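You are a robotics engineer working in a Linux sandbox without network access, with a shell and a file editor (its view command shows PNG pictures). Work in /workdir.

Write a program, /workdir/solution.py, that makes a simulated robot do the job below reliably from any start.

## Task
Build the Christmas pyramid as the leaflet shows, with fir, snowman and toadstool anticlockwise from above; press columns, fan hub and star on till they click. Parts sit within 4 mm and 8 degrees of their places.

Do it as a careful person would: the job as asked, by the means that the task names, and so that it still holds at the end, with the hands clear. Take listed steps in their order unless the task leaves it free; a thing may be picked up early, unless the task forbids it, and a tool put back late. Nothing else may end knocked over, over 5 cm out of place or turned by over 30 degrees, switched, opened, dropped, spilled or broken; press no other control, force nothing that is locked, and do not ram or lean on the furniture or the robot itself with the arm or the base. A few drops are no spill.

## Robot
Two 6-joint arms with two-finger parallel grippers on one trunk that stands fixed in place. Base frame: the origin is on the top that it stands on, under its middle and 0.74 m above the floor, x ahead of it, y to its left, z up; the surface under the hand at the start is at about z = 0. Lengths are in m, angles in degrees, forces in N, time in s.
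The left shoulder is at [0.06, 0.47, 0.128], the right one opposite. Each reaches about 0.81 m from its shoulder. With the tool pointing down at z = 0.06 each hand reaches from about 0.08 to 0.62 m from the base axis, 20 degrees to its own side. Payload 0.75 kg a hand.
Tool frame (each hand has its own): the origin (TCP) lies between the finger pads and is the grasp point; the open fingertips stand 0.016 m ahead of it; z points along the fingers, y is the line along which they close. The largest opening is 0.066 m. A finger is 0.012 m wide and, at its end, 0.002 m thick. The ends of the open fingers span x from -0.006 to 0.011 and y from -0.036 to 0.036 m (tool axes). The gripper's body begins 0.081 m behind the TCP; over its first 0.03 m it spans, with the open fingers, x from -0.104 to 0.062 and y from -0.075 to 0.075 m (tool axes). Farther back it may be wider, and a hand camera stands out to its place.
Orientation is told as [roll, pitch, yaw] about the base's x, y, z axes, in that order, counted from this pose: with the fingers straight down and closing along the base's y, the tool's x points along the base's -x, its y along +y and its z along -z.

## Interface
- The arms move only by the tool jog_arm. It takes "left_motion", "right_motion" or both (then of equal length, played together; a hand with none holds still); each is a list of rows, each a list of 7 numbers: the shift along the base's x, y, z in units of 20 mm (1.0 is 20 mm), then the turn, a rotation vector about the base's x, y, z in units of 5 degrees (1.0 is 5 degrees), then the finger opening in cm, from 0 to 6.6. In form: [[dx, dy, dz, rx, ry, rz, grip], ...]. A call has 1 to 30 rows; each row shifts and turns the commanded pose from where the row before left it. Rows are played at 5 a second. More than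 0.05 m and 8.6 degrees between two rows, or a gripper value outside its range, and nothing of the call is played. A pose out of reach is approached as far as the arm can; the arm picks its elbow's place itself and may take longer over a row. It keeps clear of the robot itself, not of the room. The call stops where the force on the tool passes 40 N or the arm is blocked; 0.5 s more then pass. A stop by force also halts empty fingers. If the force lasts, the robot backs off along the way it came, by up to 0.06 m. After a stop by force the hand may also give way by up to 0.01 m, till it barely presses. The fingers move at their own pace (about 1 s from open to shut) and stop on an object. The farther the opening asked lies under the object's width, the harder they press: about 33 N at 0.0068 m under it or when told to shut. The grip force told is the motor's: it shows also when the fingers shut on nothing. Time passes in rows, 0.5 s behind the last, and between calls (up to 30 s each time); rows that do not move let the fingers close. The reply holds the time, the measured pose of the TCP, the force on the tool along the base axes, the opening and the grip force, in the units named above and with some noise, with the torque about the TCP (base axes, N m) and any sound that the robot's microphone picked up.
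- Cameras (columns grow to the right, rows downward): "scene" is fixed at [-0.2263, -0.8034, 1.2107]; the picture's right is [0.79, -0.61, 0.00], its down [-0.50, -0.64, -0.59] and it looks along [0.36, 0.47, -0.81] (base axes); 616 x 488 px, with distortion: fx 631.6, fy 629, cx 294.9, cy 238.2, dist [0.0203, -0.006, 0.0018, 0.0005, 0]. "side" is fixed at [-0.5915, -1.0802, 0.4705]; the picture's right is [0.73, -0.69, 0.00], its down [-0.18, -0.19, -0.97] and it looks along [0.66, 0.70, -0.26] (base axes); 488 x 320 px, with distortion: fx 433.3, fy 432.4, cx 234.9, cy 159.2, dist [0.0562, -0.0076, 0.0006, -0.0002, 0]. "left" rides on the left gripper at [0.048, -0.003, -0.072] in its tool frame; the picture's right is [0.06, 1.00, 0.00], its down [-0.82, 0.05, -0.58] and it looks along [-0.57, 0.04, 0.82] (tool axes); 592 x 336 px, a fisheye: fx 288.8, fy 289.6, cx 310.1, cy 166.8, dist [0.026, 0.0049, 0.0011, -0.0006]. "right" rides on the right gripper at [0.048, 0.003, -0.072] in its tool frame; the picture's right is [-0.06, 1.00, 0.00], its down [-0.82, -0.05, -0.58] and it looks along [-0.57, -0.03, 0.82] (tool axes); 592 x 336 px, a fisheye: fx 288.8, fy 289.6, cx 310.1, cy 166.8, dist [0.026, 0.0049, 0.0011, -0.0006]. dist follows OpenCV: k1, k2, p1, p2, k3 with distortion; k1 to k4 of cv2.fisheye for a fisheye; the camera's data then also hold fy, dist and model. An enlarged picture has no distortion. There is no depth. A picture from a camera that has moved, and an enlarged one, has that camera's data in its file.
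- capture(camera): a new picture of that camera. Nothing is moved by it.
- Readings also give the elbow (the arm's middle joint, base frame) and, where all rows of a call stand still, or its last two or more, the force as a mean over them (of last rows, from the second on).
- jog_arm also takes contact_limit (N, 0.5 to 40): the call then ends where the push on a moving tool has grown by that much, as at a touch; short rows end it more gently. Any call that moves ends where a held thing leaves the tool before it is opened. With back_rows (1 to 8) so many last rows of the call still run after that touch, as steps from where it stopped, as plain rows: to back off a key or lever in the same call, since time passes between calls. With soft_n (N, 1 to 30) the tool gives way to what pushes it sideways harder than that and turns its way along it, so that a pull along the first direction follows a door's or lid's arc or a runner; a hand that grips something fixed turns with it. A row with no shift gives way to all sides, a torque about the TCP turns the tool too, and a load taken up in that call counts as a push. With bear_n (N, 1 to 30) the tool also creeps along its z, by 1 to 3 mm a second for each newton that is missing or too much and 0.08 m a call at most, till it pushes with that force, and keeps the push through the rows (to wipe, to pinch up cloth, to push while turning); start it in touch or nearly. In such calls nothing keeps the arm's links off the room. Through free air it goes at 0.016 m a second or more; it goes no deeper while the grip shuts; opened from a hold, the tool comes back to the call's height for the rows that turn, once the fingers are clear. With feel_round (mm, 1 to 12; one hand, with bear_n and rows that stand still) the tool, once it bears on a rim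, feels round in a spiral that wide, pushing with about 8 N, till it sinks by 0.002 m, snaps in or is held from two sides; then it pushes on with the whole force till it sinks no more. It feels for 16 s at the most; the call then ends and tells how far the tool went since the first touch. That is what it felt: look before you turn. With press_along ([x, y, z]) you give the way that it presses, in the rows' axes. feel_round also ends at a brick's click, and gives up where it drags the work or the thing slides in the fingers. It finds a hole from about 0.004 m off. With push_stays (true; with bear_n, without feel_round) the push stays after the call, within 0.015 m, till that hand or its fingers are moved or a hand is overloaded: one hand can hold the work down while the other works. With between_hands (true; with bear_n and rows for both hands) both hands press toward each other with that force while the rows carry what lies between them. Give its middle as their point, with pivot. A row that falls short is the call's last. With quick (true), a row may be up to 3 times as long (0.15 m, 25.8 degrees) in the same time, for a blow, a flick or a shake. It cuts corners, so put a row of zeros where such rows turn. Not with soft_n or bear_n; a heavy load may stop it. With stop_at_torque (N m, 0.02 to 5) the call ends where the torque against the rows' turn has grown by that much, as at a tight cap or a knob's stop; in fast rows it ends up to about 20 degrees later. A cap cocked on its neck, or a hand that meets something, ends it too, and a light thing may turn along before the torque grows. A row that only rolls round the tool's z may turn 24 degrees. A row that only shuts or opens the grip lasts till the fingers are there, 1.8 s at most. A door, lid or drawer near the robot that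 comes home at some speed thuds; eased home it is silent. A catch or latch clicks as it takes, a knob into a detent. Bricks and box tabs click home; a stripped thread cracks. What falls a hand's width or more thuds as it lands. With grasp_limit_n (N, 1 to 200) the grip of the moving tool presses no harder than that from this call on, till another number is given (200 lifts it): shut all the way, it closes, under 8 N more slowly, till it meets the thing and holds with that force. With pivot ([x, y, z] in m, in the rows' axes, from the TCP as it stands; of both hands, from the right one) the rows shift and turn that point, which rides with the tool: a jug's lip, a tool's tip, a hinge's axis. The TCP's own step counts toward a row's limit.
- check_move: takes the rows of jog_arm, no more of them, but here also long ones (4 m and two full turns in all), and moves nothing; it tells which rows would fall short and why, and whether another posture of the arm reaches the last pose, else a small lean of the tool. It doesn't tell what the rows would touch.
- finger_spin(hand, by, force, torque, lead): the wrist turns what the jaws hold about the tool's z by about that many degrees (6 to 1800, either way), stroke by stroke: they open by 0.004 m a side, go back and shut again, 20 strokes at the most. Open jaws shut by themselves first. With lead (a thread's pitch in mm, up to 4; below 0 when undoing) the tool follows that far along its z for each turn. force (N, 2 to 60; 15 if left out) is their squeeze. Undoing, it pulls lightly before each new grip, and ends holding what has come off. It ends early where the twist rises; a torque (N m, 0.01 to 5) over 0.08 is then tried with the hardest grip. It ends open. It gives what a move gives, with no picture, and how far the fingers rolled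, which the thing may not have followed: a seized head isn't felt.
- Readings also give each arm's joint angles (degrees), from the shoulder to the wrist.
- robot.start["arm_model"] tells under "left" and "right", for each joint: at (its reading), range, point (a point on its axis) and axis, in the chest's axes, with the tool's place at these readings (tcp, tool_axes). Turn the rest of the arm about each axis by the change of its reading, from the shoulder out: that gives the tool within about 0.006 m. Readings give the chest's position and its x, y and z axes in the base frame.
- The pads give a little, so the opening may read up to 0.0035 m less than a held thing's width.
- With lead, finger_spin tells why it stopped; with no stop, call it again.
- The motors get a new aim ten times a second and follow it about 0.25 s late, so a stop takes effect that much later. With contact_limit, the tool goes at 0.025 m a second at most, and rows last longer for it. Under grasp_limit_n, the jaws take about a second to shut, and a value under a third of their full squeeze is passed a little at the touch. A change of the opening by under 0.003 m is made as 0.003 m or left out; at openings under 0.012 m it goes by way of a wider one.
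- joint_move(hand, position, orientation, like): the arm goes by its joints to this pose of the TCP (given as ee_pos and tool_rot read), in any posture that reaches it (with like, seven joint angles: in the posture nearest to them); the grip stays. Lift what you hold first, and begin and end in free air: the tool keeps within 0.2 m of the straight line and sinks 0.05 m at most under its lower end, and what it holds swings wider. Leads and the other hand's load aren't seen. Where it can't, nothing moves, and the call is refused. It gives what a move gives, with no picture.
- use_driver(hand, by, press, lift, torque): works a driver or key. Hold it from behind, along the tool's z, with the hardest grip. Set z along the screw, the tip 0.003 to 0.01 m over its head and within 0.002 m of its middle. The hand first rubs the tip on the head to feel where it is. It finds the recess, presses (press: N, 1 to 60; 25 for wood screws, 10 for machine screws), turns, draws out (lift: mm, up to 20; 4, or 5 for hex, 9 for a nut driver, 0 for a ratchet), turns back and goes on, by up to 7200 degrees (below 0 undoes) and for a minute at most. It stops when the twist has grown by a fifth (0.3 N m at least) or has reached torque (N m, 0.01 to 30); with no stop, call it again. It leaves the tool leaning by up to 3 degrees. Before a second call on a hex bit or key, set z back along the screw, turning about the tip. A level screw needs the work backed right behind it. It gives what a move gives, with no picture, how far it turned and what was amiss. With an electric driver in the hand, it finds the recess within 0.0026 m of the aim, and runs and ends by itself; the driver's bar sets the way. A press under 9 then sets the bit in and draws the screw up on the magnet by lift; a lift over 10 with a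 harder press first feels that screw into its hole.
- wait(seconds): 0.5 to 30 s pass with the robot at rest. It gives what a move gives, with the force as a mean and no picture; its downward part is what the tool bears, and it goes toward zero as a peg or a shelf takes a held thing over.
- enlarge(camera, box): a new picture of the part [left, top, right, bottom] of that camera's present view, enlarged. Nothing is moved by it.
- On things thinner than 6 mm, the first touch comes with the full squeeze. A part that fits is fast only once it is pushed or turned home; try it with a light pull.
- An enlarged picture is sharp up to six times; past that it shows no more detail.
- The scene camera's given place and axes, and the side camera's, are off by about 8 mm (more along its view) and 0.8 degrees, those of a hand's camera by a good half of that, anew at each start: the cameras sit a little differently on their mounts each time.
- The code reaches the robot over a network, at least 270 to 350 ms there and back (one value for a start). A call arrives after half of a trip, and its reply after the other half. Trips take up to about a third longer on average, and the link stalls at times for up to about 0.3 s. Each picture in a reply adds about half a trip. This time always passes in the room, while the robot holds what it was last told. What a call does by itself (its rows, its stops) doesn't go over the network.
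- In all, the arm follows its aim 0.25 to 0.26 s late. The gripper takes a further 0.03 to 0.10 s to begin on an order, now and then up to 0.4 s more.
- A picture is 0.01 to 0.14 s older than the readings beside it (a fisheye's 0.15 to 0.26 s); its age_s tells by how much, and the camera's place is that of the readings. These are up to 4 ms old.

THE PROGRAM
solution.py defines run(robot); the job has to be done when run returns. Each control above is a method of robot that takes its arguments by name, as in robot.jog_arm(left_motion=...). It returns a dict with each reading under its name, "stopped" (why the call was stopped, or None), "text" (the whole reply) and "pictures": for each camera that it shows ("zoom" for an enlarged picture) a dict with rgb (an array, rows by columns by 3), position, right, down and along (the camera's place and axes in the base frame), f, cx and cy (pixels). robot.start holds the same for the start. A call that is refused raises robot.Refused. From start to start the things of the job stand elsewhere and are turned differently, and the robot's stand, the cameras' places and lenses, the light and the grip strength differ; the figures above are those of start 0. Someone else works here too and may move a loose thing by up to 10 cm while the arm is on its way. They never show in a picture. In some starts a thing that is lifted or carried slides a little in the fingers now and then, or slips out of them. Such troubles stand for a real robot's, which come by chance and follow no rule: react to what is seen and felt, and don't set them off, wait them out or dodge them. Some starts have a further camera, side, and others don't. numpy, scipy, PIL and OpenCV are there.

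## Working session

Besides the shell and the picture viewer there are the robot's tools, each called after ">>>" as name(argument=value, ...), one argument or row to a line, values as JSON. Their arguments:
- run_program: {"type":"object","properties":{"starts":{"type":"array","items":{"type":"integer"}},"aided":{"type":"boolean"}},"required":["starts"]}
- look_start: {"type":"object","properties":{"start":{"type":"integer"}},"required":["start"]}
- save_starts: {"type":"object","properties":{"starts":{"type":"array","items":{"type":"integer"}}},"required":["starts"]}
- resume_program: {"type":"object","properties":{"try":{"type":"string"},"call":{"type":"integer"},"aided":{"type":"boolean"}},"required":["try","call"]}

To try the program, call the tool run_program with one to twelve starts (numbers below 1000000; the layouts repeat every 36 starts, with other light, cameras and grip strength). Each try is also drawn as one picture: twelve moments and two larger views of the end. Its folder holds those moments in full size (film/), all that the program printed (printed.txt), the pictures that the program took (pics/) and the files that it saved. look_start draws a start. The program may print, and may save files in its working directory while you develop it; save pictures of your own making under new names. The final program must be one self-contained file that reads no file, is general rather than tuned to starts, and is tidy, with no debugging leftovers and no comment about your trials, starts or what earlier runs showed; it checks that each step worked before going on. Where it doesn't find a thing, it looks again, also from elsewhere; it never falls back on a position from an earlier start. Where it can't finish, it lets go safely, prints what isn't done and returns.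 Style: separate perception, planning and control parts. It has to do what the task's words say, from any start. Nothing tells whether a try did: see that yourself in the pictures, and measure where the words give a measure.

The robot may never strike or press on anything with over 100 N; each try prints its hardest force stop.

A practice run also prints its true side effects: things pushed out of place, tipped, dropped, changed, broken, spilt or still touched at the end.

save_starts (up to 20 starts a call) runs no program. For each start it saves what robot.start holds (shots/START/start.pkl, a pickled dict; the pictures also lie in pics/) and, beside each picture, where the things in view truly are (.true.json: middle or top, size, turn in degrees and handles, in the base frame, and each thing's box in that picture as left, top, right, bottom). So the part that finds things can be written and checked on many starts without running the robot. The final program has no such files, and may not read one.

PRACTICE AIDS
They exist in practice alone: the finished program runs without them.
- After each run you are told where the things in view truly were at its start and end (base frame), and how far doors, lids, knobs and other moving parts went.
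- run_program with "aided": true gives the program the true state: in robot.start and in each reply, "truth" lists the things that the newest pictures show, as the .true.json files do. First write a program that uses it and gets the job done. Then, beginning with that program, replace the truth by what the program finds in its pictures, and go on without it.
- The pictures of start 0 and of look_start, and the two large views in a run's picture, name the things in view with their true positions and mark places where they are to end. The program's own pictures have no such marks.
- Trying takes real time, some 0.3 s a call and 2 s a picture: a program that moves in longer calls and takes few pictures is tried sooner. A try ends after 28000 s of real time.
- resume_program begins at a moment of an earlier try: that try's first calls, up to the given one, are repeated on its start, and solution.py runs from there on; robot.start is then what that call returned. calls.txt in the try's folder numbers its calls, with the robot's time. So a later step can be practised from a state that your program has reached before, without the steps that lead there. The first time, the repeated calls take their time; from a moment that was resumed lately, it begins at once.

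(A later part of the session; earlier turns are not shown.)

View /tmp/a.png

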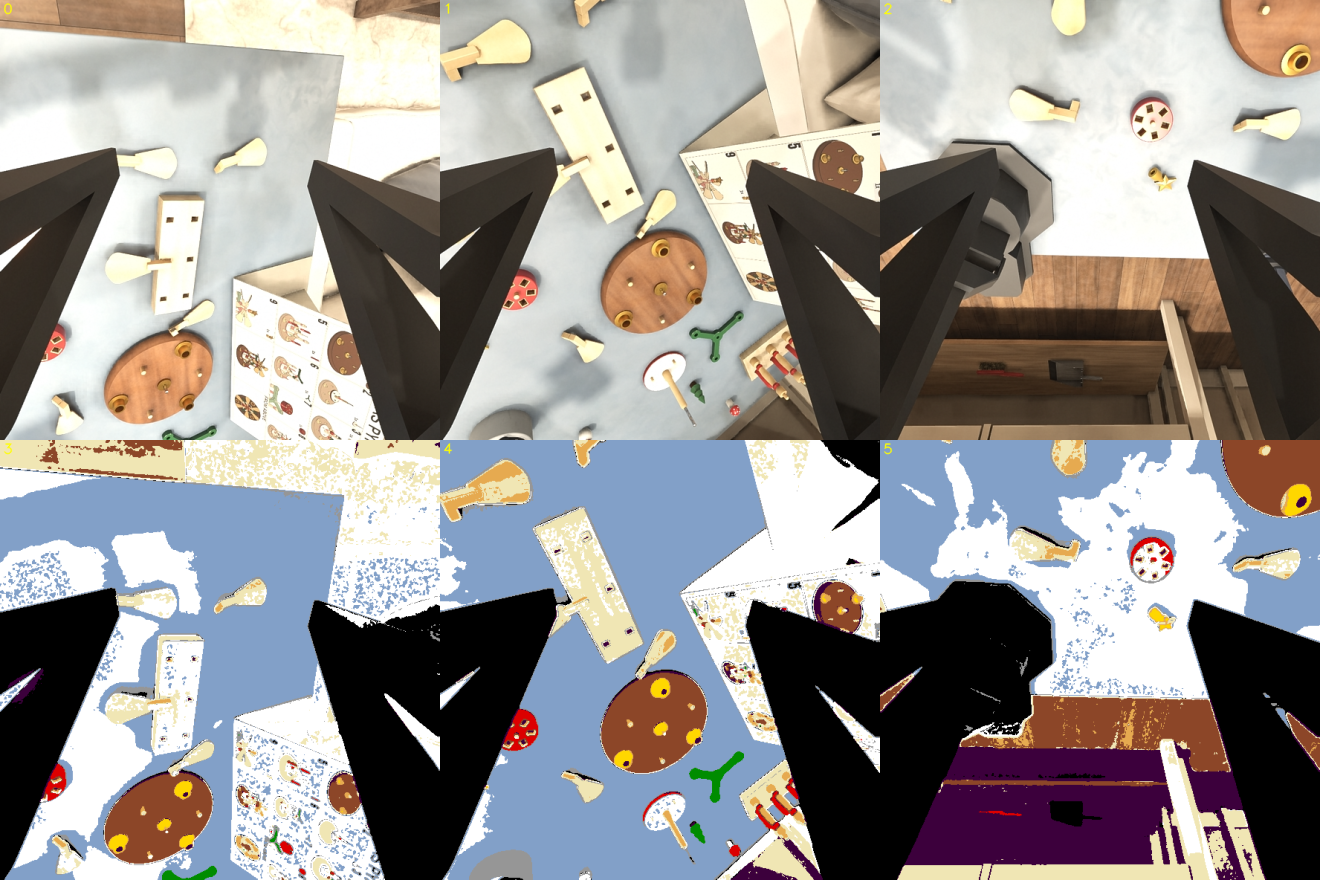

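```bash
cd /workdir; wc -l src/*.py dev/*.py; cat solution.py; cat dev/harness.py
```

```text
    16 src/00_head.py
    94 src/10_maths.py
    97 src/20_mesh.py
   202 src/30_shapes.py
    77 src/35_paints.py
   250 src/40_vision.py
   198 src/45_detect.py
    98 src/50_chain.py
   215 src/55_space.py
    89 src/58_calibration.py
   200 src/60_grips.py
   177 src/70_arm.py
   216 src/75_bench.py
   237 src/80_handling.py
   338 src/90_job.py
    90 dev/base0.py
    21 dev/c1.py
    31 dev/c2.py
     9 dev/c3.py
    21 dev/c4.py
    21 dev/c5.py
    22 dev/d1.py
     8 dev/d2.py
    15 dev/d3.py
     6 dev/d4.py
    18 dev/d5.py
    31 dev/e1.py
    72 dev/e2.py
    22 dev/e3.py
     4 dev/ed.py
    36 dev/eng.py
    58 dev/ex.py
    29 dev/f_base.py
    22 dev/f_base2.py
    42 dev/f_finger.py
    29 dev/f_finger2.py
    30 dev/f_lathes.py
    52 dev/f_rest.py
    16 dev/f_toad.py
    13 dev/f_vane.py
    27 dev/f_vane2.py
    19 dev/f_vane3.py
    39 dev/g1.py
     4 dev/g2.py
     4 dev/g3.py
    11 dev/gmm.py
   105 dev/harness.py
     6 dev/k1.py
    15 dev/k2.py
    22 dev/k3.py
     6 dev/k4.py
    14 dev/k5.py
    17 dev/k6.py
     6 dev/k7.py
    29 dev/k8.py
    33 dev/k9.py
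     8 dev/l1.py
     9 dev/l2.py
    30 dev/l3.py
     9 dev/l4.py
     3 dev/l5.py
    16 dev/l6.py
     9 dev/p1.py
    16 dev/q1.py
     6 dev/q10.py
     8 dev/q11.py
     5 dev/q12.py
    30 dev/q2.py
    31 dev/q3.py
    24 dev/q4.py
    20 dev/q5.py
    18 dev/q6.py
     8 dev/q7.py
    13 dev/q8.py
     7 dev/q9.py
    32 dev/s0.py
    17 dev/s1.py
    32 dev/shapefit.py
    10 dev/t1.py
    18 dev/t2.py
     5 dev/t3.py
     7 dev/t4.py
     7 dev/v.py
    13 dev/z1.py
  3990 total
import sys; sys.path.insert(0,'/workdir/dev')
from harness import *
import eng
def experiment(job):
    job.prepare(); b=job.bench
    tray=next(t for t in b.things if t.kind is TRAY); part=next(t for t in b.loose(VANE) if t.pose[2,3]>.022)
    def see(arm,spot,name):
        v=arm.shoot(spot); sc=[t.body for t in b.things if t is not tray and t is not part]+[(VANE.meshes,part.pose if arm.load is None else v.tool@arm.load.pose)]
        f=fit_body([v],TRAY.meshes,tray.pose,spread(2*MM,.3,2,1*MM),sc,3*MM)
        g=fit_body([v],TRAY.meshes,tray.pose,spread(2*MM,5,2,6*MM),sc,8*MM)
        at=apply(inverse(tray.pose),spot0)
        eng.trace(f"{name} rest q{f.quality:.2f} n{f.count} {twist_between(tray.pose,f.pose)/TW} free q{g.quality:.2f} slot {(apply(g.pose,at)-spot0)*1e3}",0,v,TRAY,f.pose)
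        return f
    for trial,(err,rock) in enumerate([((0,0),0),((3,0),0),((3,0),1),((0,4),0),((0,4),1),((-3,0),0),((-3,0),1)]):
        hs=job.holds(VANE,[part.pose],LIFT,[part]); h=hs[0].bar_rough(); h.costs+=np.array([abs(g.slant-50*DEG)*3 for g in h.grips])[:,None]
        leg=first_leg([h],[h]); H=Handling(b,part,leg); arm=H.arm
        mid=frame(None,EZ*-.008); H.in_part=mid@frame(rot(np.r_[err,0]*DEG),(0,0,0))@inverse(mid)@H.in_part
        try:
            H.straddle(); spot0=part.pose[:3,3].copy(); spot=apply(arm.tool,leg.grip.pad)
            tray.pose=see(arm,spot,f"T{trial} {err} {rock} before").pose
            held=inverse(arm.tool)@part.pose; arm.set_fingers(0.); arm.load=Thing(VANE,held); t0=arm.tool
            if rock:
                pivot=frame(part.pose[:3,:3],spot0-EZ*.006)
                leans=[(0,0),(1,0),(-1,0),(0,0),(0,1),(0,-1),(0,0),(1,0),(-1,0),(0,0),(0,1),(0,-1),(0,0)]
                tools=[raised(pivot@frame(rot(np.r_[l,0]*4*DEG),(0,0,0))@inverse(pivot)@t0,i*MM) for i,l in enumerate(leans)]
                arm.follow(arm.chain.solve(np.array(tools)),0.01)
            else: arm.glide(raised(t0,.012),.008)
            see(arm,spot,f"   up {(arm.tool-t0)[:3,3]*1e3}")
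            arm.glide(t0,.005); arm.load=None; arm.set_fingers(leg.grip.wide); arm.glide(backed(arm.tool),.012)
        except Setback as e: print('!!',e); break
    raise KeyboardInterrupt('done')
def run(robot):
    devrun(robot,900,level=0,patch=experiment)
"""dev harness: records calls, guards wall clock"""
from eng import *
import eng
T0=time.time()
import signal,threading
def guard(limit):
    def boom(*a): raise KeyboardInterrupt('wall clock')
    signal.signal(signal.SIGALRM,boom); signal.alarm(int(limit))
    t=threading.Timer(limit+45,lambda: os._exit(3)); t.daemon=True; t.start()
class Rec:
    def __init__(s,robot,limit=3000):
        s.rb=robot; s.start=robot.start; s.Refused=robot.Refused; s.log=[]; s.limit=limit; s.n=0; guard(limit)
    def __getattr__(s,name):
        f=getattr(s.rb,name)
        def call(**k):
            if time.time()-T0>s.limit: raise KeyboardInterrupt('wall clock')
            r=f(**k); s.n+=1
            s.log.append((name,k,{a:b for a,b in r.items() if a not in('pictures','truth')})); s.last=r
            return r
        return call
def packview(v,**k):
    return dict(png=cv2.imencode('.png',v.rgb)[1],f=float(v.lens.focal[0]),fy=float(v.lens.focal[1]),cx=float(v.lens.centre[0]),cy=float(v.lens.centre[1]),pose=v.pose,side=v.side,gap=v.gap,read_joints=v.read_joints,tool=v.tool,**k)
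def unpackview(d,tint=(0,0,0)):
    v=View(dict(d,rgb=cv2.imdecode(d['png'],1)),d['pose'],tint); v.side=d['side']; v.gap=d['gap']; v.read_joints=d['read_joints']; v.tool=d['tool']; v.riders=finger_bodies(v.tool,v.gap); v.name=d.get('name'); return v
class Fake:
    """kinematic stand-in for offline planning"""
    class Refused(Exception): pass
    def __init__(s,start):
        s.start=start; s.r={k:v for k,v in start.items() if k!='pictures'}; s.rows=0; s.calls=0
    def put(s,h,G):
        s.r=dict(s.r); s.r[h+'_ee_pos'],s.r[h+'_tool_rot']=tool_values(G)
    def joint_move(s,hand,position,orientation,like=None): s.put(hand,tool_pose(position,orientation)); return s.r
    def jog_arm(s,**k):
        s.calls+=1
        for h in('left','right'):
            if h+'_motion' in k:
                G=tool_pose(s.r[h+'_ee_pos'],s.r[h+'_tool_rot'])
                for r in k[h+'_motion']: G=tool_pose(*tool_values(nudged(G,np.r_[np.array(r[:3])*.02,np.array(r[3:6])*5*DEG]))); s.rows+=1
                s.put(h,G); s.r[h+'_finger_gap']=r[6]/100
        return s.r
def startof(n): return pickle.load(open(f'/workdir/shots/{n}/start.pkl','rb'))
def truthof(n):
    t={}
    for f in glob.glob(f'/workdir/shots/{n}/pics/*.true.json'):
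        for x in json.load(open(f))['things']: t[(x['name'],tuple(x['centre']))]=x
    return list(t.values())
import io,traceback
class DEV: level=1; job=None; n=0; rb=None; base_calls=0; pics=True; stop=None; cps=0
def _trace(text,level=0,view=None,kind=None,pose=None,scenery=()):
    t=max(a.reply.get('time_s',0) for a in DEV.job.bench.arms) if DEV.job else 0
    tag=''
    if view is not None and DEV.pics:
        DEV.n+=1; tag=f' [{DEV.n}]'; pickle.dump((packview(view),kind.name,pose,text),open(f'v{DEV.n:03d}.pkl','wb'))
    line=f"{t:5.0f} {text}{tag}"; open('trace.txt','a').write(line+'\n')
    if level<=DEV.level: print(line,flush=True)
def _desc(l):
    q=l.arm.chain.solve(l.place); t=np.arccos(-l.grip.pose[2,2])/DEG
    return f"{l.arm.side[0]} tilt{t:.0f}{'^' if l.place[2,0]>0 else 'v'} pt{(l.grip.point*1e3).round().tolist()} c{l.cost:.1f} e{q[2]/DEG:.0f}"
def _sounds(arm): return [l for l in arm.reply['text'].split('\n') if 'ound' in l or 'click' in l or 'hear' in l] or ''
def _objs():
    o={('k',v.name):v for v in vars(eng).values() if isinstance(v,Kind)}
    for k,gs in GRIPS.items(): o.update({('g',k.name,i):g for i,g in enumerate(gs)})
    return o
def dumpjob(job,f):
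    ids={id(v):k for k,v in _objs().items()}; ids[id(job.bench.arms[0].robot)]=('robot',)
    class P(pickle.Pickler):
        def persistent_id(s,o): return ids.get(id(o))
    for a in job.bench.arms: a.reply={k:v for k,v in a.reply.items() if k not in('pictures','truth')}
    P(open(f,'wb')).dump(job)
def loadjob(f,robot):
    o=_objs(); o[('robot',)]=robot
    class U(pickle.Unpickler):
        def persistent_load(s,p): return o[tuple(p)]
    j=U(open(f,'rb')).load()
    for a in j.bench.arms: a.tint=tuple(a.tint)
    return j
def _checkpoint(job,troubled=False):
    if job.steps is None: return
    n=DEV.base_calls+DEV.rb.n; job.troubled=troubled; dumpjob(job,f'cp{n}.pkl'); _trace(f'checkpoint {n} real {time.time()-T0:.0f} cpu {time.process_time():.0f}',0)
    DEV.cps+=1
    if DEV.stop and DEV.cps>DEV.stop: raise KeyboardInterrupt('enough')
eng.trace=_trace; eng.desc=_desc; eng.sounds=_sounds; eng.checkpoint=_checkpoint; eng.TW=TW=np.r_[[MM]*3,[DEG]*3]
def devrun(robot,limit,resume=None,stop=None,level=1,patch=None,setbacks=6):
    """resume: glob of checkpoint files; the one whose arms stand as robot.start says is used"""
    np.set_printoptions(precision=1,suppress=True,linewidth=170)
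    rb=Rec(robot,limit); DEV.rb=rb; DEV.stop=stop; DEV.level=level
    try:
        if resume:
            best=None
            for f in glob.glob('/workdir/runs/'+resume):
                j=loadjob(f,rb); d=sum(norm(np.subtract(a.reading('ee_pos'),robot.start[a.side+'_ee_pos'])) for a in j.bench.arms) if 'left_ee_pos' in robot.start else 0
                if best is None or d<best[0]: best=(d,f,j)
            job=best[2]; DEV.base_calls=int(best[1].split('/cp')[1][:-4]); print('resumed',best[:2])
        else: job=Job(rb)
        DEV.job=job
        job.MOST_SETBACKS=setbacks
        if patch: patch(job)
        if getattr(job,'troubled',False): job.recover()
        job.run()
    except KeyboardInterrupt as e: print('stopped:',e)
    except Exception: print(traceback.format_exc(limit=-4)); print(rb.log[-1][2]['text'][:900] if rb.log else '')
    finally: pickle.dump(rb.log,open('log.pkl','wb')); print('calls',rb.n,'real',round(time.time()-T0),'cpu',round(time.process_time()))
def _keep(views):
    DEV.stock=getattr(DEV,'stock',0)+1; pickle.dump([packview(v) for v in views],open(f'stock{DEV.stock}.pkl','wb'))
eng.keepviews=_keep
```

```bash
cd /workdir; cat src/80_handling.py
```

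```text
# ----------------------------------------------------------------------------
# Control: taking a part up, and fitting it
# ----------------------------------------------------------------------------

LIFT = 0.03
HOVER = 2 * MM

# Where to try for a seat, one after the other: toward the camera, since depth is seen least well, and across.
TRIALS = np.array([(0, 0), (1.0, 0), (-1.0, 0), (2.1, 0), (0.5, 1.2), (0.5, -1.2), (-2.1, 0)]) * MM


def lift_of(kind):
    return LIFT + 0.012 * (kind is YOKE)


def keep_sliding(space, hand, way):
    """The way with its start set aside a little, so that no joint stands still and sticks on it."""
    moves = way[0] - way[-1]
    lacking = np.maximum(0.55 * DEG - np.abs(moves), 0) * np.where(moves < 0, -1, 1)
    choices = [lacking, lacking * [-1, 1, 1, 1, 1, 1]]
    aside = max(choices, key=lambda aside: space.clearance(hand, way[0] + aside))
    return way + np.linspace(1, 0, len(way))[:, None] * aside


def spun_to_suit(goal, kind, pose):
    """The goal pose of a part, turned as its symmetry allows to come near another pose."""
    turn = heading(inverse(goal) @ pose)
    step = 2 * np.pi / (kind.folds or 1e6) if kind in (YOKE, VANE) or goal[2, 2] < 0.9 else 1e-6
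    return goal @ upright((0, 0, 0), np.round(turn / step) * step)


def squared_up(held):
    """A vane's pose in the tool once the pads have rolled its shank flat between them."""
    across = held[1, :3] * np.sign(held[1, 1])
    shank = np.array([15, 0, 6]) * MM
    return held @ frame(None, shank) @ frame(rot(EX * np.arctan2(across[2], across[1])), (0, 0, 0)) @ frame(None, -shank)


class Handling:
    """One arm bringing one part along a planned leg."""

    def __init__(self, bench, part, leg):
        self.bench, self.part, self.leg, self.arm, self.kind = bench, part, leg, leg.arm, part.kind
        self.in_part = inverse(part.pose) @ leg.pick

    def others(self):
        return [thing for thing in self.bench.things if thing is not self.part]

    def see_part(self, views, guess, prior, reach):
        """Fit the part near a guess; where that fails, slide the guess over the last picture first."""
        scenery = bodies_near(self.others(), self.kind, guess)
        fit = fit_body(views, self.kind.meshes, guess, prior, scenery, reach)
        if fit.quality < 0.65:
            start, _ = slide_to_match(views[-1], self.kind.meshes, guess, 4 * reach, scenery)
            other = fit_body(views, self.kind.meshes, start, prior / 4, scenery, reach)
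            fit = other if other.quality > fit.quality + 0.05 else fit
        latest = fit_body(views[-1:], self.kind.meshes, fit.pose, spread(0.5 * MM, 1), scenery, MM) if fit.count else fit
        trace(f"see {self.kind.name} q{fit.quality:.2f} {latest.quality:.2f} n{fit.count} {fit.count and twist_between(guess, fit.pose) / TW}", 1, views[-1], self.kind, fit.pose if fit.count else guess, scenery)  # dev
        if fit.quality < 0.36 or latest.quality < 0.25:
            raise Setback(f"the {self.kind.name} is not where it was")
        return fit.pose

    def go_to(self, tool):
        joints = self.arm.chain.solve(tool)
        if self.arm.chain.leeway(joints) < 0 or not self.arm.move(self.bench.space(self.arm), joints):
            raise Setback(f"the {self.arm.side} arm finds no way with the {self.kind.name}")

    def straddle(self):
        """Look at the part from close by and put the open fingers round it."""
        arm, part, grip = self.arm, self.part, self.leg.grip
        self.bench.take_turn(arm)
        arm.opening = grip.wide
        self.go_to(backed(self.leg.pick))
        spot = apply(self.leg.pick, grip.pad)
        views = [arm.shoot(spot)]
        tilt = 0.3 if part.pose[2, 2] > 0.999 else 3
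        part.move_to(self.see_part(views, part.pose, spread(4 * MM, tilt, 6, 1.2 * MM), 5 * MM))
        space = self.bench.space(arm, [part], [spot])
        for _ in range(2):
            tool = part.pose @ self.in_part
            way = arm.chain.line(backed(tool), tool)
            if norm(tool[:3, 3] - self.leg.pick[:3, 3]) > 0.015 or arm.chain.leeway(way).min() < 0:
                raise Setback(f"the {self.kind.name} has been moved")
            arm.land(keep_sliding(space, grip.hand, way), grip.pad, np.array([2.2, 2.2, 1.6]) * MM, 3, 0.009)
            views = views[:1] + [arm.shoot(spot)]
            part.move_to(self.see_part(views, part.pose, spread(3 * MM, tilt, 4), 3 * MM))
            miss = apply(inverse(arm.tool) @ part.pose @ self.in_part, grip.pad) - grip.pad
            trace(f"pad miss {miss * 1e3}", 1)  # dev
            if norm(miss) < 3.5 * MM:
                return miss
        raise Setback(f"the fingers do not get round the {self.kind.name}")

    def take(self):
        arm, part = self.arm, self.part
        miss = self.straddle()
        held = shifted(inverse(arm.tool) @ part.pose, -EY * miss[1])
        arm.set_fingers(0.0)
        self.check_hold()
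        self.bench.things.remove(part)
        arm.load = Thing(self.kind, held)
        arm.glide(raised(arm.tool, lift_of(self.kind)), 0.008)
        self.check_hold()

    @property
    def holding(self):
        return -(8 if self.leg.grip.rough else 5) * MM < self.arm.gap - self.leg.grip.width < 8 * MM

    def check_hold(self):
        trace(f"gap {self.arm.gap * 1e3:.1f} of {self.leg.grip.width * 1e3:.1f} force {self.arm.reading('finger_force')}", 2)  # dev
        if not self.holding:
            raise Setback(f"the {self.kind.name} is not between the fingers")

    def break_off(self):
        """After a setback, lift a part that is still held, or else open the fingers."""
        arm = self.arm
        arm.shunned += [tool for tool in (self.leg.pick, self.leg.place) if tool is not None]
        arm.play([arm.command] * 3)
        if arm.load and arm.gap > 4 * MM:
            way = arm.chain.line(arm.tool, raised(arm.tool, lift_of(self.kind)))
            arm.follow(way[:max(2, np.logical_and.accumulate(arm.chain.leeway(way) > 0).sum())], 0.008)
        else:
            arm.load = None
            arm.set_fingers(min(WIDEST, max(self.leg.grip.wide, arm.gap + 6 * MM)))

    def see_in_hand(self, point):
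        """Take a picture, and from it learn how the part sits between the fingers."""
        if self.kind is VANE and self.arm.gap < 10 * MM:
            self.arm.load.pose = squared_up(self.arm.load.pose)
        view = self.arm.shoot(point)
        guess = view.tool @ self.arm.load.pose
        prior = spread_about(guess, backed(view.tool, -0.009), np.array([1.2, 0.6, 1.2]) * MM, (2, 4, 3))
        self.arm.load.pose = inverse(view.tool) @ self.see_part([view], guess, prior, 4 * MM)
        return view

    def tool_for(self, goal):
        held = self.arm.load.pose
        return spun_to_suit(goal, self.kind, self.leg.place @ held) @ inverse(held)

    def let_go(self):
        arm = self.arm
        arm.ease()
        self.part.pose = arm.tool @ arm.load.pose
        self.bench.things.append(self.part)
        arm.load = None
        arm.set_fingers(self.leg.grip.wide)
        arm.glide(backed(arm.tool), 0.012)

    def put_down(self, goal):
        """Stand or lay the part on the table, as nearly in the goal's pose as there is room for."""
        arm, grip = self.arm, self.leg.grip
        self.go_to(raised(self.leg.place, LIFT))
        self.check_hold()
        with suppress(Setback):
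            self.see_in_hand(goal[:3, 3])
        space, twist = self.bench.space(arm), twist_between(self.leg.place, self.tool_for(goal))
        for share in (1, 0.6, 0.3, 0):
            tool = nudged(self.leg.place, share * twist)
            tool = raised(tool, -lowest(self.kind, tool @ arm.load.pose))
            postures = arm.chain.solve(np.array([tool, backed(tool)]))
            if arm.chain.leeway(postures).min() > 0 and min(space.clearance(grip.hand, each) for each in postures) > 0:
                break
        arm.glide(raised(tool, -2 * MM), 0.005)
        self.let_go()
        self.part.pose = shifted(spun_to_suit(goal, self.kind, self.part.pose),
                                 (self.part.pose - goal)[:3, 3] * [1, 1, 0])

    def swing(self, rotor, angle):
        """Turn the fan by one of its vanes, held loosely between the fingers."""
        arm, grip = self.arm, self.leg.grip
        self.straddle()
        arm.set_fingers(grip.width + 4 * MM)
        turns = turns_about_z(np.linspace(0, angle + np.sign(angle) * 3 * DEG, 10))
        way = arm.chain.solve(rotor.pose @ turns @ inverse(rotor.pose) @ arm.tool)
        arm.follow(way[np.logical_and.accumulate(arm.chain.leeway(way) > 0)], 0.014)
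        turn = heading(inverse(self.part.pose) @ arm.tool @ inverse(self.in_part)) - np.sign(angle) * 3 * DEG
        rotor.move_to(rotor.pose @ upright((0, 0, 0), turn))
        arm.set_fingers(grip.wide)
        arm.glide(backed(arm.tool), 0.012)

    def height_over(self, goal):
        return (self.arm.tool @ self.arm.load.pose)[2, 3] - goal[2, 3]

    def fit(self, seat):
        """Set the part on or into its seat, and press it home if it clicks."""
        arm, grip = self.arm, self.leg.grip
        self.go_to(raised(self.leg.place, seat.rise))
        arm.clicked = False
        for toward, across in TRIALS:
            self.check_hold()
            view = self.see_in_hand(seat.pose[:3, 3])
            if not self.bench.confirm(seat.holder.part, view, (self.kind.meshes, view.tool @ arm.load.pose)):
                raise Setback("the pyramid is not where it was")
            sight = unit((view.eye - seat.pose[:3, 3]) * [1, 1, 0])
            tool = shifted(self.tool_for(seat.pose), toward * sight + across * np.cross(EZ, sight))
            hover = raised(tool, seat.depth + HOVER)
            way = arm.chain.line(raised(hover, 0.013), hover)
            space, home = self.bench.space(arm, focus=[tool[:3, 3]]), arm.chain.solve(tool)
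            if arm.chain.leeway(np.vstack([way, home])).min() < 0 or space.clearance(Hand(grip.width), home) < -1 * MM:
                raise Setback(f"the {self.kind.name} sits badly in the fingers")
            tip = apply(arm.load.pose, EZ * self.kind.verts[:, 2].min())
            arm.land(keep_sliding(space, Hand(grip.width), way), tip, np.array([0.8, 0.8, 2.0]) * MM, 5, 0.004)
            if self.sink(seat, tool):
                break
            arm.glide(raised(tool, seat.rise), 0.008)
        else:
            raise Setback(f"the {self.kind.name} does not go into its place")
        if seat.clicks:
            self.press(seat)
            seat.fast = arm.clicked
        seat.spin_to(arm.tool @ arm.load.pose)
        self.let_go()

    def sink(self, seat, tool):
        """Lower the part in short steps for as long as it follows; True if it got well in."""
        for left in np.r_[np.arange(seat.depth - 4.5 * MM, 2 * MM, -6 * MM), -1 * MM]:
            self.arm.glide(raised(tool, left), 0.003)
            height = self.height_over(seat.pose)
            trace(f"sink to {left * 1e3:.1f}: at {height * 1e3:.1f} off {((self.arm.tool @ self.arm.load.pose) - seat.pose)[:2, 3] * 1e3} F{self.arm.reading('ft_force')} {sounds(self.arm)}", 1)  # dev
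            if height > left + 3 * MM:
                self.arm.bear(5)
                height = self.height_over(seat.pose)
                trace(f" bear: at {height * 1e3:.1f} F{self.arm.reading('ft_force')} {sounds(self.arm)}", 1)  # dev
                if height > left + 3 * MM:
                    return height < seat.snug
        return True

    def press(self, seat):
        """Push harder and harder till the part clicks."""
        for push in (12, 18, 23, 28, 33, 37):
            if self.arm.clicked or self.height_over(seat.pose) < -8 * MM:
                return
            try:
                self.arm.bear(push)
            except Setback:
                return
            trace(f" press {push}: at {self.height_over(seat.pose) * 1e3:.1f} off {((self.arm.tool @ self.arm.load.pose) - seat.pose)[:2, 3] * 1e3} F{self.arm.reading('ft_force')} {sounds(self.arm)}", 1)  # dev
```

```bash
cd /workdir; cat src/90_job.py
```

```text
# ----------------------------------------------------------------------------
# The job
# ----------------------------------------------------------------------------

class Seat:
    """A place for a part on a holder: how deep the two engage, and how deep a part goes unpressed."""

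    def __init__(self, kind, holder, place, depth, clicks=False, yaw=0.0):
        self.kind, self.holder, self.offset = kind, holder, upright(np.array(place) * MM, yaw)
        self.depth, self.clicks, self.fast, self.part = depth * MM, clicks, False, None
        self.snug = self.depth - 4 * MM if clicks else 3 * MM
        self.rise = self.depth + 0.022

    @property
    def pose(self):
        return self.holder.part.pose @ self.offset

    def spin_to(self, pose):
        """Take on the turn of a part at this pose, as far as the seat leaves that free."""
        self.offset = spun_to_suit(self.offset, self.kind, inverse(self.holder.part.pose) @ pose)

    def occupant(self, views, things):
        """The part that these views show at the seat, or None."""
        others = [thing for thing in things if thing is not self.part]
        fit = settle(views, self.kind, self.pose, others, spread(0.7 * MM, 4, 6, 5 * MM), 5 * MM)
        trace(f"occupant {self.kind.name} q{fit.quality:.2f} n{fit.count} {fit.count and twist_between(self.pose, fit.pose) / TW}", 0, views[-1], self.kind, fit.pose if fit.count else self.pose)  # dev
        return Thing(self.kind, fit.pose, fit.quality) if fit.quality > 0.45 else None

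    def holds_home(self, part):
        off = twist_between(self.pose, part.pose)
        return self.fast if self.clicks else norm(off[:3]) < 2.8 * MM and norm(off[3:5]) < 5.5 * DEG


def leaflet_steps(base):
    """The seats of each step of the leaflet, from the turntable to the star."""
    ground = Seat(BASE, None, (0, 0, 0), 0)
    ground.part = base
    turntable = Seat(TURNTABLE, ground, (0, 0, 28.1), 17)
    hub = Seat(HUB, turntable, (0, 0, 120), 15, clicks=True)
    return [[turntable],
            [Seat(kind, turntable, at, 10) for kind, at in zip((FIR, SNOWMAN, TOADSTOOL), thirds(34, 7.2))],
            [Seat(COLUMN, ground, at, 12.5, clicks=True) for at in thirds(68.5, 24.3)],
            [Seat(TAPER, ground, at, 15.7) for at in thirds(83.41, 24.3, 60 * DEG)],
            [Seat(YOKE, ground, (0, 0, 129.1), 34)],
            [hub],
            [Seat(VANE, hub, polar(19.3, k * 60 * DEG, 21), 16, yaw=k * 60 * DEG) for k in range(6)],
            [Seat(STAR, hub, (0, 0, 21), 9.8, clicks=True)]]


Goal = namedtuple("Goal", "seat pose turn")


class Job:
    """Works through the leaflet, and takes stock after every setback."""

    MOST_MOVES, MOST_SETBACKS = 90, 16

    def __init__(self, robot):
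        self.bench = Bench(robot)
        self.steps, self.handling = None, None
        self.early_moves, self.way_is_clear = 6, False

    @property
    def step(self):
        """The first step of the leaflet that is not complete."""
        return next((step for step in self.steps if any(seat.part is None for seat in step)), [])

    def goals(self, seat):
        """The poses in which a part may be set on a seat."""
        pose = seat.pose
        if seat.kind in (TURNTABLE, HUB):
            towards = self.bench.arms[seat.kind is TURNTABLE].chain.shoulder - pose[:3, 3]
            return [upright(pose[:3, 3], np.arctan2(towards[1], towards[0]))]
        return list(pose @ turns_about_z(np.arange(12) * 15 * DEG if seat.kind is STAR else [0]))

    def holds(self, kind, poses, rise, without=(), close=True):
        """For each arm, the ways to hold a part at these poses."""
        focus = [apply(pose, GRIPS[kind][0].point) for pose in poses] if close else ()
        return [Holds(arm, kind, poses, [self.bench.space(arm, without, focus)] * len(poses), rise)
                for arm in self.bench.arms]

    def endings(self, seats, without):
        """The goals on these seats, also with the fan turned first, and each arm's ways to reach them."""
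        kind, rotor = seats[0].kind, self.bench.rotor
        can_turn = kind is VANE and seats[0].holder.part.fitted and not without
        goals, spaces = [], []
        for turn in np.array([0, 20, -20, 40, -40, 60, -60]) * DEG if can_turn else [0]:
            if turn:
                rotor.move_to(rotor.pose @ upright((0, 0, 0), turn))
            more = [Goal(seat, pose, turn) for seat in seats for pose in self.goals(seat)]
            focus = [apply(goal.pose, GRIPS[kind][0].point) for goal in more]
            goals += more
            spaces += [[self.bench.space(arm, without, focus) for arm in self.bench.arms]] * len(more)
            if turn:
                rotor.move_to(rotor.pose @ upright((0, 0, 0), -turn))
        ends = [Holds(arm, kind, [goal.pose for goal in goals], own, seats[0].rise).bar_rough()
                for arm, own in zip(self.bench.arms, zip(*spaces))]
        for end in ends:
            end.costs += np.array([2.5 + abs(goal.turn) if goal.turn else 0 for goal in goals])[:, None, None]
        return goals, ends

    def plan(self, seats):
        """The best next leg, with its part and its goal: a seat, or a stop on the table."""
        kind, bench = seats[0].kind, self.bench
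        astray = [part for part in bench.loose(kind) if norm((part.middle - bench.base.middle)[:2]) < 0.1][:1]
        goals, ends = self.endings(seats, astray)
        starts = {part: self.holds(kind, [part.pose], lift_of(kind), [part]) for part in astray or bench.loose(kind)}
        plans, stops = [], {}
        for pauses, part in product(range(3), starts):
            if min([plan[0] for plan in plans], default=np.inf) > 10 * pauses or not pauses:
                if pauses == 1:
                    poses = stopping_poses(part, bench.things, bench.stand)
                    stops[part] = poses, self.holds(kind, poses, LIFT, [part], close=False)
                leg = first_leg(starts[part], *[stops[part][1] for _ in range(pauses)], ends)
                if leg:
                    goal = Goal(None, stops[part][0][leg.goal], 0) if pauses else goals[leg.goal]
                    plans.append((leg.cost + 5 * pauses, part, leg, goal))
        if not plans:
            raise Setback(f"no {kind.name} can be brought to its place")
        return min(plans, key=lambda plan: plan[0])[1:]

    @contextmanager
    def rehearsal(self, step):
        """Pretend for a while that all steps before this one are done."""
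        empty = [seat for earlier in self.steps[:self.steps.index(step)] for seat in earlier if seat.part is None]
        for seat in empty:
            self.fill(seat, Thing(seat.kind, seat.pose))
        yield
        for seat in empty[::-1]:
            self.clear(seat)

    def plan_ahead(self):
        """A leg to a better spot for a vane or star that could not be taken from beside the pyramid, or None."""
        bench = self.bench
        for step in self.steps[max(len(self.steps) - 2, self.steps.index(self.step) + 1):]:
            kind, gone = step[0].kind, [thing for thing in bench.things[2:] if thing.kind in GRIPS]
            gone = [thing for thing in gone if thing not in bench.base.family]
            with self.rehearsal(step):
                _, ends = self.endings(step, gone)
            for part in bench.loose(kind):
                with self.rehearsal(self.steps[-1]):
                    direct = first_leg(self.holds(kind, [part.pose], LIFT, gone), ends)
                    if direct and direct.cost < 9:
                        continue
                    poses = stopping_poses(part, bench.things, bench.stand)
                    stops = self.holds(kind, poses, LIFT, [part], close=False)
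                leg = first_leg(self.holds(kind, [part.pose], LIFT, [part]), stops, ends)
                if leg and not (direct and direct.cost < leg.cost + 2):
                    return part, leg, Goal(None, poses[leg.goal], 0)
        return None

    def next_move(self):
        """The part to take next, with its leg and its goal."""
        seats = [seat for seat in self.step if seat.part is None]
        if self.steps.index(self.step) >= 2 and self.early_moves and not self.way_is_clear:
            move = self.plan_ahead()
            if move:
                self.early_moves -= 1
                return move
            self.way_is_clear = True
        if seats[0].kind is not VANE:
            seats = [max(seats, key=lambda seat: norm(seat.pose[:3, 3] - self.bench.arms[1].chain.shoulder))]
        return self.plan(seats)

    def turn_fan(self, hub, angle):
        rotor = self.bench.rotor
        angles, plans = angle * np.array([1, 0.75, 0.5, 0.3]), []
        for vane in hub.fitted:
            poses = rotor.pose @ turns_about_z(angles) @ inverse(rotor.pose) @ vane.pose
            ends = [end.bar_rough() for end in self.holds(VANE, poses, 0.0, rotor.family)]
            for end in ends:
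                end.costs += np.array([0, 4, 8, 12])[:, None, None]
            leg = first_leg(self.holds(VANE, [vane.pose], 0.0, [vane]), ends)
            plans += [(leg, vane)] if leg else []
        if not plans:
            raise Setback("the fan cannot be turned")
        leg, vane = min(plans, key=lambda plan: plan[0].cost)
        trace(f"== turn fan {angle / DEG:.0f} by {angles[leg.goal] / DEG:.0f} {desc(leg)}", 0)  # dev
        self.handling = Handling(self.bench, vane, leg)
        self.handling.swing(rotor, angles[leg.goal])
        self.handling = None
        if not self.bench.confirm(hub, self.bench.look_at(hub)):
            raise Setback("the fan is not as it was left")

    def advance(self):
        """Bring one part to a seat of the present step, or nearer to it."""
        part, leg, goal = self.next_move()
        if goal.turn:
            self.turn_fan(goal.seat.holder.part, goal.turn)
            return
        trace(f"== {part.kind.name} {desc(leg)} {'' if goal.seat else 'stop'} at {part.pose[:3, 3] * 1e3}", 0)  # dev
        self.handling = Handling(self.bench, part, leg)
        self.handling.take()
        if goal.seat is None:
            self.handling.put_down(goal.pose)
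            self.handling = None
        else:
            self.handling.fit(goal.seat)
            self.inspect(part, goal.seat)

    def fill(self, seat, part):
        seat.spin_to(part.pose)
        part.pose, seat.part = seat.pose, part
        seat.holder.part.fitted.append(part)
        self.bench.things += [] if part in self.bench.things else [part]

    def clear(self, seat):
        seat.holder.part.fitted.remove(seat.part)
        self.bench.things.remove(seat.part)
        seat.part = None

    def inspect(self, part, seat):
        """Look whether a part that was let go is home in its seat, and where the pyramid now stands."""
        self.fill(seat, part)
        views = []
        try:
            for _ in range(3):
                views.append(self.bench.look_at(part, views))
                self.bench.confirm(seat.holder.part, views[-1])
                seen = seat.occupant(views, self.bench.things)
                if seen and seat.holds_home(seen):
                    seat.spin_to(seen.pose)
                    part.pose, self.handling = seat.pose, None
                    if part.kind in (TURNTABLE, HUB):
                        self.bench.confirm(part, views[-1])
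                    return
            raise Setback(f"the {part.kind.name} is not seen to be home")
        except Setback:
            if not seat.fast:
                seat.holder.part.fitted.remove(part)
                seat.part = None
            raise

    def review(self, step, views):
        """See anew which seats of a step are filled; returns the parts that sit there but are not home."""
        bench, holder = self.bench, step[0].holder.part
        close = []
        for _ in range(2):
            close.append(bench.look_at(holder, close))
            bench.confirm(holder, close[-1])
        for seat in step:
            if seat.part and not seat.fast:
                self.clear(seat)
        if step[0].kind is FIR:
            def filled(pose):
                holder.move_to(pose)
                return sum(seat.occupant(close, bench.base.family) is not None for seat in step)

            holder.move_to(max(holder.pose @ turns_about_z(holder.kind.turns), key=filled))
        astray = []
        for seat in [seat for seat in step if seat.part is None]:
            seen = seat.occupant(views + close, bench.base.family)
            if seen and seat.holds_home(seen):
                self.fill(seat, seen)
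            elif seen:
                astray.append(seen)
        return astray

    def list_parts(self, views, astray=()):
        """Find the loose parts, looking from more sides while some are missing."""
        for slant in np.array([42, 14]) * DEG:
            if self.bench.list_loose(views, astray):
                return
            views = self.bench.survey_anew(slant) + views
        self.bench.list_loose(views, astray)

    def set_aside(self):
        """Put the part that is still in a hand down on a free spot of the table."""
        handling, bench = self.handling, self.bench
        bench.floor = 0.0
        bench.take_turn(handling.arm)
        handling.part.pose = handling.arm.tool @ handling.arm.load.pose
        poses = stopping_poses(handling.part, bench.things, bench.stand)
        leg = leg_down(Holds(handling.arm, handling.kind, poses, [bench.space(handling.arm)] * len(poses), LIFT),
                       handling.leg.grip)
        if leg is None:
            raise Setback(f"there is no spot to put the {handling.kind.name} down")
        trace(f"== set aside {handling.kind.name} {desc(leg)}", 0)  # dev
        handling.leg = leg
        handling.put_down(poses[leg.goal])

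    def withdraw(self):
        """Break off what a hand was doing, and take it out of the way."""
        arm = self.bench.working
        if self.handling:
            self.handling.break_off()
        if arm:
            self.bench.park(arm)
        for arm in self.bench.arms:
            if not arm.in_charge:
                arm.take_over()

    def prepare(self):
        views = self.bench.get_ready()
        self.steps = leaflet_steps(self.bench.base)
        self.list_parts(views)

    def recover(self):
        self.withdraw()
        views = self.bench.survey_anew(SURVEY_SLANT)
        self.list_parts(views, self.review(self.step, views) if self.step else [])
        if self.handling and self.handling.arm.load:
            self.set_aside()
        self.handling, self.way_is_clear = None, False

    def run(self):
        setbacks, troubled = 0, False
        for _ in range(self.MOST_MOVES):
            try:
                checkpoint(self, troubled)  # dev
                if self.steps is None:
                    self.prepare()
                elif troubled:
                    self.recover()
                elif self.step:
                    self.advance()
                else:
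                    break
                troubled = False
            except Setback as setback:
                trace(f"!! {setback} | {self.bench.working and self.bench.working.reply['stopped']}", -1)  # dev
                setbacks, troubled = setbacks + 1, True
                if setbacks > self.MOST_SETBACKS:
                    break
        self.finish()

    def finish(self):
        """Leave the hands empty and clear, and tell what is not done."""
        for last_step in ([self.set_aside] if self.handling and self.handling.arm.load else []) + [self.withdraw]:
            try:
                last_step()
            except Setback as setback:
                print(f"While stopping: {setback}.")
        undone = [seat.kind.name for step in self.steps or [] for seat in step if seat.part is None]
        if self.steps is None or undone:
            print("Not fitted:", ", ".join(undone) or "any part")
        else:
            print("The pyramid is built.")
```

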